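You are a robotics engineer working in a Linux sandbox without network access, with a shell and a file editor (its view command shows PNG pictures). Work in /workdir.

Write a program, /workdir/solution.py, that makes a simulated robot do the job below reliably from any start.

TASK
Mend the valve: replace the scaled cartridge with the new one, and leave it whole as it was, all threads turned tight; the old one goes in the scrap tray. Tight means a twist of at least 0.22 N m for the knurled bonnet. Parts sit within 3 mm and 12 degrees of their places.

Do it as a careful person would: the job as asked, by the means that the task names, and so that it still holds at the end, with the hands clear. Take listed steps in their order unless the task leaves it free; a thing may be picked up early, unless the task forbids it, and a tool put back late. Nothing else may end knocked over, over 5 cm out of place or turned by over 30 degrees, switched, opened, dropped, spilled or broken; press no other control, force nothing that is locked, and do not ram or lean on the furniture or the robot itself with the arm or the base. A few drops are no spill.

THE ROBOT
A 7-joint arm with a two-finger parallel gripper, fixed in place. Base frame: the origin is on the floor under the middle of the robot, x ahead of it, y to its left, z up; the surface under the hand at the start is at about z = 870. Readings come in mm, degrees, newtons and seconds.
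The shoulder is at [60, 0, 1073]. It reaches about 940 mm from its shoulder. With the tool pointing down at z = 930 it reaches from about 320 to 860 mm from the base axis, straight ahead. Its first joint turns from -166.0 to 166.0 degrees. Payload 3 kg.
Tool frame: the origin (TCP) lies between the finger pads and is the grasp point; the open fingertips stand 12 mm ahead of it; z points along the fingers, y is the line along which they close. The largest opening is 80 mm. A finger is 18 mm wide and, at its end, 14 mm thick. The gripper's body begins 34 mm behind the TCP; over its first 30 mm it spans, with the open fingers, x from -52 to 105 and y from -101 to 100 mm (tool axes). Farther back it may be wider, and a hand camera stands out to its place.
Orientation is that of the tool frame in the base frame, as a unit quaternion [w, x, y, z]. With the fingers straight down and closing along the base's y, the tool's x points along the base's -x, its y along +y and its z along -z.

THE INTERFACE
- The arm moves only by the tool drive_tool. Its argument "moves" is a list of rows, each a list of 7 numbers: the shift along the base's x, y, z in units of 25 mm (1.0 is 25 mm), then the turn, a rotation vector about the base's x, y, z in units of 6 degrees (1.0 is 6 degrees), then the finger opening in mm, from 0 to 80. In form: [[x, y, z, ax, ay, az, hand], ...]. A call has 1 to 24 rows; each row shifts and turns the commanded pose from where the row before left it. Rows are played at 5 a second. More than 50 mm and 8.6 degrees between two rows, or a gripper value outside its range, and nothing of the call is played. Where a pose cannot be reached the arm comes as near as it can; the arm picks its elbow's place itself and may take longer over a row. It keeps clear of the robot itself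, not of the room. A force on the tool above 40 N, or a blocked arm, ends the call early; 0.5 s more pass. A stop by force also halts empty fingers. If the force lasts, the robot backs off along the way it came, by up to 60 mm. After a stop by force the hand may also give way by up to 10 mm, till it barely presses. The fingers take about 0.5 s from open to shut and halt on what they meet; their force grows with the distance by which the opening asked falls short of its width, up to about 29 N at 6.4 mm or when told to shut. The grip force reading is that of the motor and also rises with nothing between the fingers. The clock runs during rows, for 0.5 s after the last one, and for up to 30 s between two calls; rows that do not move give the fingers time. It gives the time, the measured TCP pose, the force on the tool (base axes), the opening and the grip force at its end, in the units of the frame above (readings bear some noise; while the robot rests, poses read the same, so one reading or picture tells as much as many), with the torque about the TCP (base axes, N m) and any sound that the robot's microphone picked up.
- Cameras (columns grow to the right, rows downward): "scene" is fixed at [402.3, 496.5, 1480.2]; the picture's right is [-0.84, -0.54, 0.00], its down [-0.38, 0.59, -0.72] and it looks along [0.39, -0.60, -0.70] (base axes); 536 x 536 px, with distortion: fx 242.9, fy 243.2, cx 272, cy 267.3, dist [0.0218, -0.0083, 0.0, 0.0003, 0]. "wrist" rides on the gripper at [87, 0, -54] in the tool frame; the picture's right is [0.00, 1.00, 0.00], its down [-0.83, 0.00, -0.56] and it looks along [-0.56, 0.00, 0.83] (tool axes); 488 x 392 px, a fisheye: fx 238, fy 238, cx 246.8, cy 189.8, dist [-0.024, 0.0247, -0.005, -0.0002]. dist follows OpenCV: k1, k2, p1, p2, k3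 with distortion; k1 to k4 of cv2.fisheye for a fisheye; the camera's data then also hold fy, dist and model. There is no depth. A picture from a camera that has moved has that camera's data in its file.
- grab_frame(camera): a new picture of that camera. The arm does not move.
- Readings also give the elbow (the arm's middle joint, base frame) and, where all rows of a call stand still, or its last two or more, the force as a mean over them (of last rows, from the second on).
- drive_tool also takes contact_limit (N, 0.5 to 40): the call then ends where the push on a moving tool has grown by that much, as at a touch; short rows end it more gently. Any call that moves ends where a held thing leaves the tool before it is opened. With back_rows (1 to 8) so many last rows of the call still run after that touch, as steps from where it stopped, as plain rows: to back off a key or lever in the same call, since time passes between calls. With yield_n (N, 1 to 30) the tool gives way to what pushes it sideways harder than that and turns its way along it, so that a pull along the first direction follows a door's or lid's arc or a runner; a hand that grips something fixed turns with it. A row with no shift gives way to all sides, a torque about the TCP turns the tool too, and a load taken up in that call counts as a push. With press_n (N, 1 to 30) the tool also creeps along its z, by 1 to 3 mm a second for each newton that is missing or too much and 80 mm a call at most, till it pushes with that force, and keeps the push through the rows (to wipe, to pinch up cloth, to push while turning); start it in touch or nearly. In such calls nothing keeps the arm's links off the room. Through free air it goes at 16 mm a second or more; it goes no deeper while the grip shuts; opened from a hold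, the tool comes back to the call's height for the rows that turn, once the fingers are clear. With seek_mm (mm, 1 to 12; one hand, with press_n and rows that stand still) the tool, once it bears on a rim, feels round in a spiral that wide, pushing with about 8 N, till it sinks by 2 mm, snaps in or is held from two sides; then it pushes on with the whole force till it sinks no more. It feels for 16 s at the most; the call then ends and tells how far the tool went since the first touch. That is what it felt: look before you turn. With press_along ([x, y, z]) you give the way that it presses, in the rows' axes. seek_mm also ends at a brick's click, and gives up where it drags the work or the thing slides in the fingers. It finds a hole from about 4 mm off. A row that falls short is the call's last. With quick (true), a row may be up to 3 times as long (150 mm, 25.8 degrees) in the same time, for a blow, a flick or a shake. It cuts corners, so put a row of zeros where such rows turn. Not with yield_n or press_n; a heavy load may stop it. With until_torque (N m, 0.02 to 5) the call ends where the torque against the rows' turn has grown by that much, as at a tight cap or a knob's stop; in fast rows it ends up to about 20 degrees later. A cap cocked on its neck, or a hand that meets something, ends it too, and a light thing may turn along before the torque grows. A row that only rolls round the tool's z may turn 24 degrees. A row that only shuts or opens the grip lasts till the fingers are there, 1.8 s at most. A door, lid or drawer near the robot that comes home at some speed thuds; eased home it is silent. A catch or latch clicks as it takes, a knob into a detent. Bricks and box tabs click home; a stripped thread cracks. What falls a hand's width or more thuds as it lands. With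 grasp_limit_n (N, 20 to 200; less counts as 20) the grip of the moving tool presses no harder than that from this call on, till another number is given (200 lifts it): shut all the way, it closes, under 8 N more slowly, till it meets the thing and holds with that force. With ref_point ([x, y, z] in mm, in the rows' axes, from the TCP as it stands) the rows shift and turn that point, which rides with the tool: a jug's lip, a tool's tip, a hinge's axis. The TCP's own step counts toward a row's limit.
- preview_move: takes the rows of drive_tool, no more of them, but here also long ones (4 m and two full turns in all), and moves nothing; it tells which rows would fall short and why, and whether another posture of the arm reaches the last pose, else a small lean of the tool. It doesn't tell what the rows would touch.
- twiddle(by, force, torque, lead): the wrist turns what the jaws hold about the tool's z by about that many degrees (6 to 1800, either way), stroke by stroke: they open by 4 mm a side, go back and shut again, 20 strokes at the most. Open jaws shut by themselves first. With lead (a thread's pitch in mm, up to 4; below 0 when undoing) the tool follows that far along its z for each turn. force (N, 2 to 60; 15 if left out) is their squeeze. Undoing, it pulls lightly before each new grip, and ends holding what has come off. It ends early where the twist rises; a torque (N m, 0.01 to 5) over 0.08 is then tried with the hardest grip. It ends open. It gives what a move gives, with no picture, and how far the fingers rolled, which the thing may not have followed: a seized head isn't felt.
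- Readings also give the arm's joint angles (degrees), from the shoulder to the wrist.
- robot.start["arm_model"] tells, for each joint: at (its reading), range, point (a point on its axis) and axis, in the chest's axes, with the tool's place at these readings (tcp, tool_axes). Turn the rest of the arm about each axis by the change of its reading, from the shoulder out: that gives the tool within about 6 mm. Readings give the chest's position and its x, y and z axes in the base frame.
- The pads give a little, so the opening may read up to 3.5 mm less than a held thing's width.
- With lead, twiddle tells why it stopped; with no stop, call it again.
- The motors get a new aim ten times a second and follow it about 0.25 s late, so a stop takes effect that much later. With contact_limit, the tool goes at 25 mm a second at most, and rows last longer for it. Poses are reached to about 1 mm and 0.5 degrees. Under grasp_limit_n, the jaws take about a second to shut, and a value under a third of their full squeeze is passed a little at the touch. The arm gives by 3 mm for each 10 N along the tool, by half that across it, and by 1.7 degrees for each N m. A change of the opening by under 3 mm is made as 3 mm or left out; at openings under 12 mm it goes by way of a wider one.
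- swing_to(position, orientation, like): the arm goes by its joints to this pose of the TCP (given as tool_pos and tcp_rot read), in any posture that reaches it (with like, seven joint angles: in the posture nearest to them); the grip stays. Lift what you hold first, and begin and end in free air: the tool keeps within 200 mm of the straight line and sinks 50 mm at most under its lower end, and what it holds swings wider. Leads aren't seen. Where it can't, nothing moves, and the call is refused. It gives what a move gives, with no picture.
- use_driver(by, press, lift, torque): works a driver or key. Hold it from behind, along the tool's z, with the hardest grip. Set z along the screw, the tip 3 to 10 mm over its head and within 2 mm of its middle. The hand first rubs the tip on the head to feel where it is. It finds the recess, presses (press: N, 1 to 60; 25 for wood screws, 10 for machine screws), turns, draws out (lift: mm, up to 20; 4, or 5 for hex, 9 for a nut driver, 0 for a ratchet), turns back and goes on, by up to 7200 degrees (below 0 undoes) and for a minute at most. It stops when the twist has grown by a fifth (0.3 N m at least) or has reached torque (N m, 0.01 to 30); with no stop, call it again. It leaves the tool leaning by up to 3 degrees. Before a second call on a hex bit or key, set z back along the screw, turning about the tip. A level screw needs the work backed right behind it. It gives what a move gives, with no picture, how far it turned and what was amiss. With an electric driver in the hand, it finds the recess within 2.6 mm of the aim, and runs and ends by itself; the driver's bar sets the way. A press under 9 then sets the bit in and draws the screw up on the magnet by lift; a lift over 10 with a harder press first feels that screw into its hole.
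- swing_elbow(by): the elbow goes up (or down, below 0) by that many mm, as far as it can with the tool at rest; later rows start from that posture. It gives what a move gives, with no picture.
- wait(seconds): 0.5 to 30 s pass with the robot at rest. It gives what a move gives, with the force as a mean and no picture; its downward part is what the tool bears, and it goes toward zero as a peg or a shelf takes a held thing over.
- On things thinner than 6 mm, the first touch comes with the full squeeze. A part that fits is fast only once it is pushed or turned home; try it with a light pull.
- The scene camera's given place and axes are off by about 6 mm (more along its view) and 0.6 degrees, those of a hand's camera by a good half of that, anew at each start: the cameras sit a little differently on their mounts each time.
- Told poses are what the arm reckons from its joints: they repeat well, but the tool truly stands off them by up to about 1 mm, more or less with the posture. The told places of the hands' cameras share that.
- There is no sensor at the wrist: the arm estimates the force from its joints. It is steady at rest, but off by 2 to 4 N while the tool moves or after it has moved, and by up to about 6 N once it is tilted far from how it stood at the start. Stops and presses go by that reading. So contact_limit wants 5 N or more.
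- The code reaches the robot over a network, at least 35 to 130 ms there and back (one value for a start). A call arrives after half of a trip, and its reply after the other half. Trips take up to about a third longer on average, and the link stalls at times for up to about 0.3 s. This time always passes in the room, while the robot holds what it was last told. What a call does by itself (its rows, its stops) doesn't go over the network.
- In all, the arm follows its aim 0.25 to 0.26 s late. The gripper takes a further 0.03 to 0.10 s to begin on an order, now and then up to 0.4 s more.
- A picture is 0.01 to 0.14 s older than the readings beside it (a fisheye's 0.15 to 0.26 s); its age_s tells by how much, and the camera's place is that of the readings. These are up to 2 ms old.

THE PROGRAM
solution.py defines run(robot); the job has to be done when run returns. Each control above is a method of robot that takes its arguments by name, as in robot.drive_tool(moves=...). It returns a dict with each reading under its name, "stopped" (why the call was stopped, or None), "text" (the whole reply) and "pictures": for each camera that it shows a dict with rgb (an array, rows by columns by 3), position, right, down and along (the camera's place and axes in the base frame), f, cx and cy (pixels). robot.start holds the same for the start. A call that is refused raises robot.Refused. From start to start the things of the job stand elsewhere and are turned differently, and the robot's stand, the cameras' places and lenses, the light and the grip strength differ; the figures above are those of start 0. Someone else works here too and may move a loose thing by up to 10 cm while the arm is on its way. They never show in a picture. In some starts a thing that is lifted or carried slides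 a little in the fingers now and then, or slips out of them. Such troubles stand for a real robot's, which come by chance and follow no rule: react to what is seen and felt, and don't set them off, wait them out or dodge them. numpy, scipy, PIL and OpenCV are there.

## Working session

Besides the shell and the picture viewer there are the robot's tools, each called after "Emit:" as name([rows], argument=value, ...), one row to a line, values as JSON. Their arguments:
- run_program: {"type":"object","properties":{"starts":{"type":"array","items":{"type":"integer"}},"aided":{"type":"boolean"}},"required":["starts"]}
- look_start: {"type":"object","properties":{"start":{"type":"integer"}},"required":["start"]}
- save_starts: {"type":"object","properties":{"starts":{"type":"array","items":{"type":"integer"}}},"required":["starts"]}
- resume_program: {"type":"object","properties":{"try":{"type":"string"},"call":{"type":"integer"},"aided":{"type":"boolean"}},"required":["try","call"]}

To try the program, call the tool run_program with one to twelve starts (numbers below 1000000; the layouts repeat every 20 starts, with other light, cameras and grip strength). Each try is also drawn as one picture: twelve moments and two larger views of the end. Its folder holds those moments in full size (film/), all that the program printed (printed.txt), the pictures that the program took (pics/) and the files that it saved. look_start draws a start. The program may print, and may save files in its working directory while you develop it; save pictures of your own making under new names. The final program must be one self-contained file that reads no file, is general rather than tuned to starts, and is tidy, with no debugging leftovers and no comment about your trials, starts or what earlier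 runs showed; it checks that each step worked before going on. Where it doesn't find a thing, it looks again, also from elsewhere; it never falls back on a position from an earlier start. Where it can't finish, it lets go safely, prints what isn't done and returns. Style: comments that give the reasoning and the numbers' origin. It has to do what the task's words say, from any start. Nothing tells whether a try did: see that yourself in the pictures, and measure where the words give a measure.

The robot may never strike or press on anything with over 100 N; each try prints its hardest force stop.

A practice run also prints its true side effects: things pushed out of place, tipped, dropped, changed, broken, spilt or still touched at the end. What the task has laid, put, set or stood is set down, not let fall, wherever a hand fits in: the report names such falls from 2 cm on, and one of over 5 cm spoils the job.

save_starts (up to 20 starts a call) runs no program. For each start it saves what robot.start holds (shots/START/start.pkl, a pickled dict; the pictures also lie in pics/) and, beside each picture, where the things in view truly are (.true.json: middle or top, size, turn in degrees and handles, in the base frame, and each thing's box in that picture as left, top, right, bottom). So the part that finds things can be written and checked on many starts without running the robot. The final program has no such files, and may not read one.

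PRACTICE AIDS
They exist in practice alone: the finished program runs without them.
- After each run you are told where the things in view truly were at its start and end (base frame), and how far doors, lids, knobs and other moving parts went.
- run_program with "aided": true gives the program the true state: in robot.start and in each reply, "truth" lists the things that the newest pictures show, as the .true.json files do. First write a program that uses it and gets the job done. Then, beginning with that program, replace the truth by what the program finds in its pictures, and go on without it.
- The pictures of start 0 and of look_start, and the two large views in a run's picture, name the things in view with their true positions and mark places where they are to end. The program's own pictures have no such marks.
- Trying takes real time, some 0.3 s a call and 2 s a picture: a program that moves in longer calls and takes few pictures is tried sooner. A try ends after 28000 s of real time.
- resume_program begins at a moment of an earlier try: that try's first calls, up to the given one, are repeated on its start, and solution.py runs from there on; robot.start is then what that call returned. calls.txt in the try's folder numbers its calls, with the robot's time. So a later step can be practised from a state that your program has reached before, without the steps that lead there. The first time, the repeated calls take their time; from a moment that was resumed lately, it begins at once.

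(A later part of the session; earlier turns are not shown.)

View /workdir/a.png

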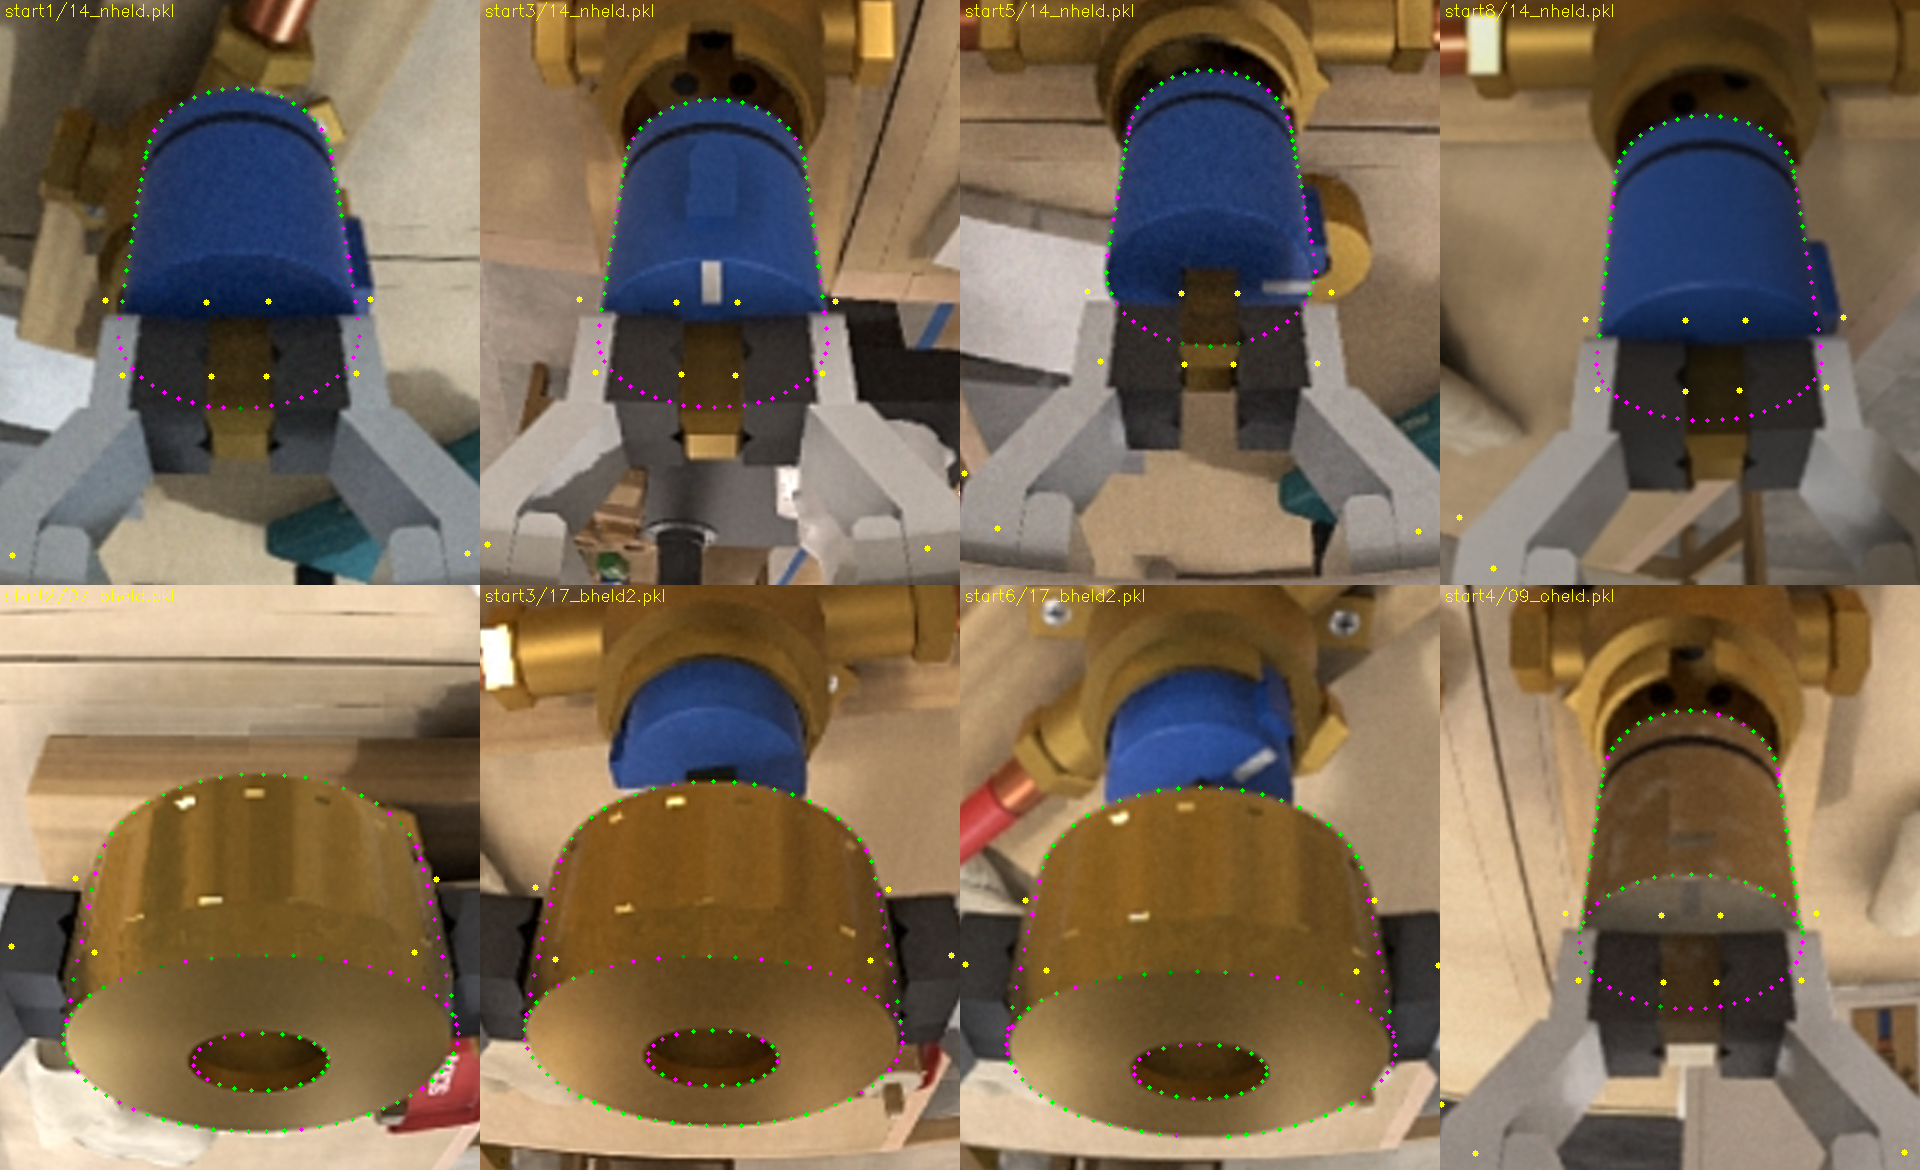

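```bash
cd /workdir && ls && cat mk.sh && cat src/a_vision.py
```

```text
a.png
aided.py
b.png
body.py
exp1.py
g1.py
g2.py
g3.py
geo.py
handv.py
lib.py
m_scene0.png
m_scene1.png
m_wrist0.png
m_wrist1.png
mk.sh
mont.py
mounts.pkl
pics
runs
shots
solution.py
src
start0
t1.py
t2.py
t3.py
tab.py
#!/bin/sh
cd /workdir
if [ "$1" = final ]; then cat src/a_vision.py src/b_arm.py src/c_job.py > solution.py; else cat src/a_vision.py src/b_arm.py src/c_job.py src/z_dev.py > solution.py; fi
python3 -c "import solution"
"""Replace the scaled cartridge of a shower valve with the new one.

The bonnet is unscrewed and parked on the bench, the old cartridge goes into
the scrap tray, the new one goes into the valve with its lug in the slot, and
the bonnet is screwed back on until the wrist feels it tight.

All things are found with the wrist camera, by fitting the outlines of
cylinders to edges in its pictures. Every step begins by looking and ends with
a check, so a step that went wrong (a part was moved, or slipped) is simply
begun again. Units are mm, degrees, N and N m.
"""
from collections import namedtuple

import cv2
import numpy as np
from scipy import ndimage
from scipy.optimize import least_squares
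from scipy.spatial.transform import Rotation


# ---------------------------------------------------------------- geometry

def unit(vectors):
    return vectors / (np.linalg.norm(vectors, axis=-1, keepdims=True) + 1e-9)


def wrap(angle):
    return (angle + 180) % 360 - 180


def spin(x=0.0, y=0.0, z=0.0):
    """The matrix of a rotation vector."""
    return Rotation.from_rotvec([x, y, z], degrees=True).as_matrix()


def rotation_vector(matrix):
    return Rotation.from_matrix(matrix).as_rotvec(degrees=True)


def bearing(vector):
    return np.degrees(np.arctan2(vector[1], vector[0]))


def apart(a, b):
    """The distance between two places, seen from above."""
    return np.hypot(a[0] - b[0], a[1] - b[1])


def grid(*axes):
    return np.stack(np.meshgrid(*axes, indexing="ij"), -1).reshape(-1, len(axes))


class Pose:
    """A rigid frame. `pose @ other` chains frames or carries points out of it."""

    def __init__(self, at=(0, 0, 0), axes=np.eye(3)):
        self.at = np.array(at, float)
        self.axes = axes

    def __matmul__(self, other):
        if isinstance(other, Pose):
            return Pose(self @ other.at, self.axes @ other.axes)
        return np.asarray(other, float) @ self.axes.T + self.at

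    def inverse(self):
        return Pose(-self.at @ self.axes, self.axes.T)

    def shifted(self, x=0.0, y=0.0, z=0.0):
        return Pose(self.at + (x, y, z), self.axes)

    def at_height(self, z):
        return self.shifted(z=z - self.at[2])

    @property
    def yaw(self):
        return bearing(self.axes[:, 0])

    @property
    def lean(self):
        """The angle between the frame's z and straight up."""
        return np.degrees(np.arccos(np.clip(self.axes[2, 2], -1, 1)))


# ------------------------------------------------------------------- parts
# Sizes were measured on the parts, from pictures and by touch. A part's frame
# has its origin in the middle of its underside, z up along its axis, and x
# towards the key: the cartridge's lug, or the valve's slot and blue pipe.

BENCH = 870.0           # height of the bench top, as the task gives it
NECK_TOP = BENCH + 106  # rim of the valve's bore
CARTRIDGE_SEAT = BENCH + 72   # underside of a cartridge that is fully home
BONNET_SEAT = BENCH + 89      # underside of the bonnet when it is tight
PITCH = 2.0             # of the bonnet's thread
THREAD = 4 * 360.0      # from where the thread takes to the seat
SLEEVE_Z = 53.0         # the pipes' coloured sleeves, above the bench
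SLEEVE_FROM, SLEEVE_TO = 77.3, 115.0    # and from the valve's axis
BODY_TOP, STEM_TOP = 42.0, 61.0         # of a cartridge
STEM_WIDTH = 8.5        # across the flats of its square stem
TRAY_SIZE = (130.0, 75.0)
TRAY_FLOOR, TRAY_RIM = BENCH + 4, BENCH + 22

# A cylinder from end `a` to end `b`. `channel` is the picture channel in which
# its edges are sought, and `edges` says which of them show there:
#   "outer"  the silhouette          "all"  the silhouette and the creases
#   "band"   the coloured side only  "rim"  only the circle at end b
Drum = namedtuple("Drum", "a b radius edges channel")
Part = namedtuple("Part", "name drums radius height")

VALVE = (Drum((SLEEVE_FROM, 0, SLEEVE_Z), (SLEEVE_TO, 0, SLEEVE_Z), 7.6, "band", "blue"),
         Drum((-SLEEVE_FROM, 0, SLEEVE_Z), (-SLEEVE_TO, 0, SLEEVE_Z), 7.6, "band", "red"))
CLOSED_VALVE = VALVE + (Drum((0, 0, 89), (0, 0, 117), 24.6, "rim", "rgb"),)
# A cartridge's foot is chamfered, so its outline begins 1.2 mm up.
NEW = Part("new cartridge", (Drum((0, 0, 1.2), (0, 0, BODY_TOP), 17.2, "outer", "blue"),),
           17.3, BODY_TOP)
OLD = Part("old cartridge", (Drum((0, 0, 1.2), (0, 0, BODY_TOP), 17.2, "all", "rgb"),),
           17.3, BODY_TOP)
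BONNET = Part("bonnet", (Drum((0, 0, 0), (0, 0, 28), 24.8, "all", "rgb"),
                         Drum((0, 0, 27), (0, 0, 28), 8.5, "rim", "rgb")), 25.4, 28.0)


def middle(part, pose):
    return pose @ (0, 0, part.height / 2)


def outline(drum, eyes, spacing):
    """Points on a drum's edges as seen from each eye, all in the part's frame.

    Returns the points, the edge's direction at each, and which of them show.
    """
    a, b = np.array(drum.a, float), np.array(drum.b, float)
    axis = unit(b - a)
    first = unit(np.cross(axis, (0, 1, 0)))
    angles = np.linspace(0, 2 * np.pi, int(2 * np.pi * drum.radius / spacing) + 6, endpoint=False)
    ring = np.outer(np.cos(angles), first) + np.outer(np.sin(angles), np.cross(axis, first))
    side = (eyes - a) @ ring.T > drum.radius
    pieces = []
    for end, outward in ((a, -1), (b, 1)):
        face = (outward * (eyes - end) @ axis > 0)[:, None] & np.ones_like(side)
        shows = {"outer": side != face, "all": side | face, "band": side,
                 "rim": face & (outward > 0)}[drum.edges]
        pieces.append((end + drum.radius * ring, np.cross(axis, ring), shows))
    if drum.edges != "rim":
        # The two lines along which the line of sight grazes the side.
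        radial = eyes - a - np.outer((eyes - a) @ axis, axis)
        cosine = np.minimum(drum.radius / (np.linalg.norm(radial, axis=1, keepdims=True) + 1e-9), 1)
        count = int(np.linalg.norm(b - a) / spacing)
        line = a + np.outer((np.arange(count) + 0.5) / count, b - a)
        for sign in (-1, 1):
            graze = cosine * unit(radial) + sign * np.sqrt(1 - cosine ** 2) * np.cross(axis, unit(radial))
            pieces.append((line + drum.radius * graze[:, None], axis, np.tile(cosine < 1, count)))
    points = [np.broadcast_to(p, shows.shape + (3,)) for p, _, shows in pieces]
    ways = [np.broadcast_to(w, shows.shape + (3,)) for _, w, shows in pieces]
    return np.concatenate(points, 1), np.concatenate(ways, 1), np.hstack([p[2] for p in pieces])


# ------------------------------------------------------------------ vision

def sample(image, pixels):
    """Interpolated values of an image with channels, at (column, row) pixels."""
    where = [pixels[..., 1], pixels[..., 0]]
    return np.stack([ndimage.map_coordinates(image[..., c], where, order=1, mode="nearest")
                     for c in range(image.shape[2])], -1)


class View:
    """A picture of the wrist's fisheye camera, with its place."""

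    def __init__(self, picture, mount):
        told = Pose(picture["position"], np.array([picture[k] for k in ("right", "down", "along")]).T)
        self.pose = told @ mount
        self.focus = np.array([picture["f"], picture["fy"]])
        self.centre = np.array([picture["cx"], picture["cy"]])
        self.lens = np.r_[1, picture["dist"]]
        self.rgb = picture["rgb"].astype(np.float32)
        red, green, blue = cv2.split(self.rgb)
        # Linear in the colours, so that blur does not shift an edge. In "blue"
        # and "red" the thing is brighter than wood, brass and copper.
        self.channels = {"rgb": self.rgb, "blue": (blue - red)[..., None],
                         "red": (red - 2 * green)[..., None]}
        # Masks by colour ratios, which hold in any brightness; the small
        # offsets keep out the grain of dark places.
        red, green, blue = cv2.split(cv2.GaussianBlur(self.rgb, (0, 0), 0.8))
        self.blue = (blue > 1.35 * red + 8) & (blue > 1.15 * green + 4)
        self.red = (red > 1.75 * green + 8) & (red > 1.6 * blue + 8) & (green < 1.35 * blue + 8)

    def project(self, points, correction=Pose()):
        local = (self.pose @ correction).inverse() @ points
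        angle = np.arctan2(np.hypot(local[..., 0], local[..., 1]), local[..., 2])
        radius = angle * np.polyval(self.lens[::-1], angle ** 2)
        return self.centre + self.focus * unit(local[..., :2]) * radius[..., None]

    def on_plane(self, pixels, height):
        """Where the pixels' rays meet a level plane; far away if they do not."""
        offset = (np.asarray(pixels, float) - self.centre) / self.focus
        angles = np.linspace(0, 1.5, 300)
        angle = np.interp(np.linalg.norm(offset, axis=-1, keepdims=True),
                          angles * np.polyval(self.lens[::-1], angles ** 2), angles)
        rays = np.concatenate([unit(offset) * np.sin(angle), np.cos(angle)], -1) @ self.pose.axes.T
        return self.pose.at + rays * (height - self.pose.at[2]) / np.minimum(rays[..., 2:], -0.01)

    def shows(self, pixels):
        """Whether pixels lie in the lens's circle and above the gripper's body."""
        rows, columns = self.rgb.shape[:2]
        inside = np.all((pixels > 2) & (pixels < (columns - 3, 0.85 * rows)), -1)
        return inside & (np.linalg.norm((pixels - self.centre) / self.focus, axis=-1) < 1.03)

    def trace(self, drum, pose, spacing, shifts=np.zeros((1, 3))):
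        """A drum's outline for each shift of its part: points in the part's
        frame, their pixels, the outward normals there, and which are in view."""
        points, ways, shown = outline(drum, pose.inverse() @ (self.pose.at - shifts), spacing)
        pixels = self.project(pose @ points + shifts[:, None])
        normals = unit(self.project(pose @ (points + 0.1 * ways) + shifts[:, None]) - pixels)
        normals = normals[..., ::-1] * (1, -1)
        inner = self.project(pose @ (np.add(drum.a, drum.b) / 2) + shifts[:, None])
        normals *= np.sign(np.sum((pixels - inner) * normals, -1, keepdims=True))
        return points, pixels, normals, shown & self.shows(pixels)

    def step_across(self, channel, pixels, normals, half):
        """How much a channel falls (or, for "rgb", changes) across pixels."""
        image = self.channels[channel]
        change = sample(image, pixels - half * normals) - sample(image, pixels + half * normals)
        return np.linalg.norm(change, axis=-1) if channel == "rgb" else change[..., 0]

    def find_edges(self, channel, pixels, normals, reach):
        """The offset of the best edge along each normal, and a weight for it."""
        offsets = np.arange(-reach - 0.5, reach + 0.6, 0.5)
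        normals = normals[:, None]
        steps = self.step_across(channel, pixels[:, None] + offsets[:, None] * normals, normals, 0.5)
        best = 1 + np.argmax(steps[:, 1:-1] * (1 - 0.4 * (offsets[1:-1] / reach) ** 2), 1)
        before, peak, after = (steps[np.arange(len(best)), best + k] for k in (-1, 0, 1))
        # Grain makes steps of up to 6 grey levels; a clear edge has 20 or more.
        found = (peak >= np.maximum(before, after)) & (peak > 6)
        between = 0.25 * (before - after) / np.minimum(before - 2 * peak + after, -1e-6)
        return found * (offsets[best] + between), found * np.minimum(peak / 20, 1)


# `support` is the share of the outline that lies on a clear edge.
Fit = namedtuple("Fit", "pose support correction")


def fit(drums, pose, views, spread, pivot=None, reaches=(5, 3, 2), mount_spread=(0,) * 6):
    """Move a part's pose until its outline lies on the edges in the views.

    `spread` says how far it is expected to shift along and turn about the axes
    of `pivot` (0: not at all), and `mount_spread` the same for the camera on
    its mount. `reaches` are the pixels searched on each side, round by round.
    """
    pivot = pivot or Pose(pose.at)
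    local = pivot.inverse() @ pose
    spread = np.array([*spread, *mount_spread], float)
    free = spread > 0

    def unpack(x):
        d = np.zeros(12)
        d[free] = x * spread[free]
        return pivot @ Pose(d[:3], spin(*d[3:6])) @ local, Pose(d[6:9], spin(*d[9:]))

    def misfit(x):
        moved, correction = unpack(x)
        return np.concatenate([np.sum((view.project(moved @ points, correction) - edges) * normals, 1) * weights
                               for view, points, edges, normals, weights in matches] + [0.5 * x])

    x = np.zeros(free.sum())
    for reach in reaches:
        moved, correction = unpack(x)
        matches = []
        for view in views:
            for drum in drums:
                points, _, normals, shown = view.trace(drum, moved, 3.0)
                points, normals = points[shown], normals[shown]
                pixels = view.project(moved @ points, correction)
                offsets, weights = view.find_edges(drum.channel, pixels, normals, reach)
                matches.append((view, points, pixels + offsets[:, None] * normals, normals, weights))
        x = least_squares(misfit, x, loss="cauchy", f_scale=reach / 4, max_nfev=15).x
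    moved, correction = unpack(x)
    weights = np.concatenate([match[-1] for match in matches])
    on_edge = abs(misfit(x)[:len(weights)]) < 0.9 * weights
    # A few points at the picture's border must not pass for a whole outline.
    return Fit(moved, np.sum(weights * on_edge) / max(len(weights), 45), correction)


def blobs(mask, least):
    """The pixels of each patch of a mask that has at least so many."""
    count, labels = cv2.connectedComponents(mask.astype(np.uint8))
    sizes = np.bincount(labels.ravel())
    return [np.argwhere(labels == k)[:, ::-1] for k in range(1, count) if sizes[k] >= least]


def find_valve(view):
    """The valve's pose, from a blue and a red sleeve the right distance apart."""
    blue, red = ([view.on_plane(blob.mean(0), BENCH + SLEEVE_Z) for blob in blobs(mask, 12)]
                 for mask in (view.blue, view.red))
    fits = []
    for cold in blue:
        for hot in red:
            # The bonnet may hide a part of the far sleeve, hence the wide margin.
            if abs(apart(cold, hot) - SLEEVE_FROM - SLEEVE_TO) < 28 and apart(cold, (0, 0)) < 1000:
                guess = Pose((cold + hot) / 2, spin(z=bearing(cold - hot))).at_height(BENCH)
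                fits.append(fit(VALVE, guess, [view], (10, 10, 0, 0, 0, 5), reaches=(9, 6, 3, 2)))
    best = max(fits, key=lambda found: found.support, default=None)
    return best.pose if best and best.support > 0.55 else None


def find_tray(view):
    """The tray's pose, with x along it: the red patch that has its size."""
    for blob in blobs(view.red, 150):
        places = view.on_plane(blob, TRAY_RIM - 3)[:, :2].astype(np.float32)
        centre, sides, angle = cv2.minAreaRect(places)
        if np.all(abs(np.sort(sides)[::-1] - TRAY_SIZE) < 14):
            return Pose((*centre, TRAY_FLOOR), spin(z=angle + 90 * (sides[1] > sides[0])))
    return None


def resting_poses(part):
    """The ways a part can rest on the bench, with its middle over x = y = 0."""
    standing = [Pose((0, 0, BENCH))]
    lying = [Pose((0, 0, BENCH + part.radius), spin(z=yaw) @ spin(y=90)) @ Pose((0, 0, -part.height / 2))
             for yaw in range(0, 360, 15)]
    return standing, lying


def has_colour(view, part, pose):
    """Whether what is seen at a pose is coloured like the part."""
    inside = grid(*[np.linspace(-0.6, 0.6, 7) * part.radius] * 2, np.linspace(0.1, 0.9, 5) * part.height)
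    pixels = view.project(pose @ inside)
    blue, red = sample(np.dstack([view.blue, view.red]).astype(np.float32), pixels).mean(0)
    return blue > 0.5 if part is NEW else blue + red < 0.15


def search(view, part, rests, centre, radius, allowed):
    """The best fit of a part in one of the resting poses, within a circle."""
    steps = np.arange(-radius, radius + 1, 3.0)
    shifts = grid(steps + centre[0], steps + centre[1], [0.0])
    shifts = shifts[(apart(shifts.T, centre) <= radius) & allowed(shifts)]
    shifts = shifts[view.shows(view.project(shifts + (0, 0, BENCH + 20)))]
    if not len(shifts):
        return None
    scores = np.zeros((len(rests), len(shifts)))
    for score, rest in zip(scores, rests):
        for drum in part.drums[:1]:
            _, pixels, normals, shown = view.trace(drum, rest, 12.0, shifts)
            steps = view.step_across(drum.channel, pixels, normals, 2.0)
            along = view.step_across(drum.channel, pixels, normals[..., ::-1] * (1, -1), 2.0)
            score += np.sum(np.clip((steps - abs(along)) / 40, 0, 1) * shown, 1) / np.maximum(shown.sum(1), 12)
    fits = []
    for _ in range(6):
        which, where = np.unravel_index(np.argmax(scores), scores.shape)
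        scores[:, apart(shifts.T, shifts[where]) < 10] = 0
        guess = rests[which].shifted(*shifts[where])
        found = fit(part.drums, guess, [view], (4, 4, 1, 0, 0, 10 * (guess.lean > 45)),
                    Pose(middle(part, guess)))
        if has_colour(view, part, found.pose):
            fits.append(found)
    return max(fits, key=lambda found: found.support, default=None)


def find_key(view, pose):
    """The upright new cartridge's pose, turned so that x points to its lug.

    A white stripe on the top marks the lug. Returns None if it does not show.
    """
    angles = np.arange(360.0)
    radii, turns = np.meshgrid(np.arange(9.5, 16, 1.0), np.radians(angles), indexing="ij")
    points = pose @ np.stack([radii * np.cos(turns), radii * np.sin(turns), np.full_like(radii, BODY_TOP)], -1)
    whiteness = sample(view.rgb, view.project(points)).min(-1)
    # The stem, whose end may glint, hides what lies behind it.
    hidden = np.zeros(radii.shape, bool)
    for height in np.linspace(BODY_TOP, STEM_TOP, 6):
        hidden |= np.linalg.norm(view.project(points) - view.project(pose @ (0, 0, height)), axis=-1) \
            < 7 * view.focus[0] / np.linalg.norm(pose @ (0, 0, height) - view.pose.at)
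    profile = np.sum((whiteness - np.median(whiteness)) * ~hidden, 0) / np.maximum(np.sum(~hidden, 0), 2)
    # The stripe is 3 mm wide: about 14 degrees of this ring.
    ridge = ndimage.gaussian_filter1d(profile, 4, mode="wrap") - ndimage.gaussian_filter1d(profile, 20, mode="wrap")
    best = np.argmax(ridge)
    rival = ridge[abs(wrap(angles - best)) > 30].max()
    if ridge[best] < max(12, 2 * rival):
        return None
    return pose @ Pose(axes=spin(z=angles[best]))


class Clutter:
    """A map of where the bench is not bare, from one view."""

    CELL = 4.0

    def __init__(self, view, centre):
        steps = np.arange(-440, 441, self.CELL)
        self.corner = centre[:2] + steps[0]
        self.places = grid(steps + centre[0], steps + centre[1], [BENCH]).reshape(len(steps), len(steps), 3)
        pixels = view.project(self.places)
        # Logarithms do not depend on the brightness; the median wipes out
        # grain and thin lines such as joints in the top.
        colour = np.log(cv2.medianBlur(sample(view.rgb, pixels), 5) + 8)
        slope = np.max([ndimage.gaussian_gradient_magnitude(colour[..., c], 0.8) for c in range(3)], 0)
        # Most of what lies round the valve is bench, so that gives its tint.
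        tint = colour[..., 0] - colour[..., 2]
        tint -= np.median(tint[np.linalg.norm(self.places - centre, axis=-1) < 200])
        # Glare and soft shadows stay within these limits; things do not.
        self.map = (slope > 0.06) | (abs(tint) > 0.22) | ~view.shows(pixels)

    def share(self, points):
        """The share of the points that lie over clutter."""
        cells = (points[:, :2] - self.corner) / self.CELL
        return ndimage.map_coordinates(self.map.astype(float), cells.T, order=0, cval=1).mean()

    def room(self):
        """For each place of the map, its distance from the nearest clutter."""
        return ndimage.distance_transform_edt(~self.map) * self.CELL
```

```bash
cd /workdir && cat src/b_arm.py
```

```text
# --------------------------------------------------------------------- arm

class Mishap(Exception):
    """A step did not work out and has to be begun again."""


DOWN = np.diag([-1.0, 1.0, -1.0])   # the tool's axes, pointing down at heading 0
SWING = 135.0   # the hand turns this far to either side of its easy heading


def hand(at, heading, tilt=0.0):
    """A tool pose: pointing down, turned about the vertical by `heading`, and
    tilted about the line of the jaws (above 0 lifts the camera's side)."""
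    return Pose(at, spin(z=heading) @ DOWN @ spin(y=tilt))


def easy_heading(at):
    """The heading at which the last joint stands in the middle of its range."""
    return bearing(at) + 45


def heading_of(tool):
    """A tool pose's heading, counted the way round that the last joint allows."""
    easy = easy_heading(tool.at)
    return easy + wrap(bearing(tool.axes[:, 1]) - 90 - easy)


def strain(tool):
    return abs(heading_of(tool) - easy_heading(tool.at))


def hand_points(opening):
    """Points on the hand in the tool frame, from the sizes in the task."""
    body = grid(np.linspace(-52, 52, 7), np.linspace(-101, 101, 15), [-34, -64, -94])
    camera = grid([70, 88, 105], [-25, 0, 25], [-34, -64])
    fingers = [(x, side * (opening / 2 + out), z) for x in (-9, 9) for side in (-1, 1)
               for out, z in ((0, 12), (14, 12), (26, -20))]
    return np.vstack([body, camera, fingers])


class Arm:
    """Turns poses into rows for drive_tool, and watches the grip."""

    def __init__(self, robot):
        self.robot = robot
        self.reading = robot.start
        self.opening = 80.0
        self.gripped = None     # width of what the jaws hold

    @property
    def pose(self):
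        w, x, y, z = self.reading["tcp_rot"]
        return Pose(self.reading["tool_pos"], Rotation.from_quat([x, y, z, w]).as_matrix())

    def play(self, steps, **stops):
        """Play steps (shift, rotation vector). False if one of `stops` ended them."""
        rows = [[float(v) for v in (*np.divide(step[:3], 25), *np.divide(step[3:], 6), self.opening)]
                for step in steps]
        for first in range(0, len(rows), 24):
            self.reading = self.robot.drive_tool(moves=rows[first:first + 24], **stops)
            if self.gripped and self.reading["grip_width"] < self.gripped - 4:
                self.gripped = None
                raise Mishap("the part slipped out of the fingers")
            if self.reading["stopped"]:
                if not stops:
                    raise Mishap(self.reading["stopped"])
                return False
        return True

    def goto(self, target, step=45.0, **stops):
        """Go straight to a tool pose, by at most `step` mm and 8 degrees a row."""
        start = self.pose
        ends = np.array([[heading_of(p), *rotation_vector(hand(p.at, heading_of(p)).axes.T @ p.axes)]
                         for p in (start, target)])
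        count = int(max(np.linalg.norm(target.at - start.at) / step, np.linalg.norm(ends[1] - ends[0]) / 8)) + 1
        axes = [spin(z=heading) @ DOWN @ spin(*lean) for heading, *lean in np.linspace(*ends, count + 1)]
        steps = [(*(target.at - start.at) / count, *rotation_vector(b @ a.T)) for a, b in zip(axes, axes[1:])]
        # The arm lags its aim, and the pictures lag the arm: end on a still row.
        return self.play(steps + [np.zeros(6)], **stops)

    def settle(self, target, point=(0, 0, 0)):
        """Go to a pose, then take up the friction's error at a point of the tool."""
        self.goto(target, step=20)
        for _ in range(2):
            error = target @ point - self.pose @ point
            if np.linalg.norm(error[:2]) < 0.35:
                break
            self.play([(*error, 0, 0, 0), np.zeros(6)])

    def feel_down(self, height, step=1.5):
        """Sink to a height of the TCP, or until something bears the tool.

        The force reading is noisy, so a touch counts only if a second push
        gains no ground.
        """
        for _ in range(6):
            before = self.pose.at[2]
            count = int(abs(before - height) / step) + 1
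            if self.play([(0, 0, (height - before) / count, 0, 0, 0)] * count, contact_limit=6):
                break
            if before - self.pose.at[2] < 0.7:
                break

    def rise(self, by, step=10.0, rest=0):
        """Shift the aim up (or down). Against something fixed, that is a push."""
        count = int(abs(by) / step) + 1
        self.play([(0, 0, by / count, 0, 0, 0)] * count + [np.zeros(6)] * rest)

    def roll(self, by, step=23.9, **stops):
        """Turn about the vertical through the TCP; returns how far it went."""
        before = heading_of(self.pose)
        count = int(abs(by) / step - 1e-6) + 1
        self.play([(0, 0, 0, 0, 0, by / count)] * count, **stops)
        return heading_of(self.pose) - before

    def open(self, opening):
        self.gripped = None
        self.opening = opening
        self.play([np.zeros(6)] * 2)

    def grip(self, width):
        """Shut the jaws on something of a known width."""
        self.opening = 0.0
        self.play([np.zeros(6)] * 2)
        if abs(self.reading["grip_width"] - width) > 3.6:    # the pads give by up to 3.5 mm
            raise Mishap("the jaws did not close on the part")
        self.gripped = self.reading["grip_width"]

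    def load(self):
        """The upward force on the tool, as a mean over some still rows."""
        self.play([np.zeros(6)] * 3)
        return self.reading["mean force"][2]
```

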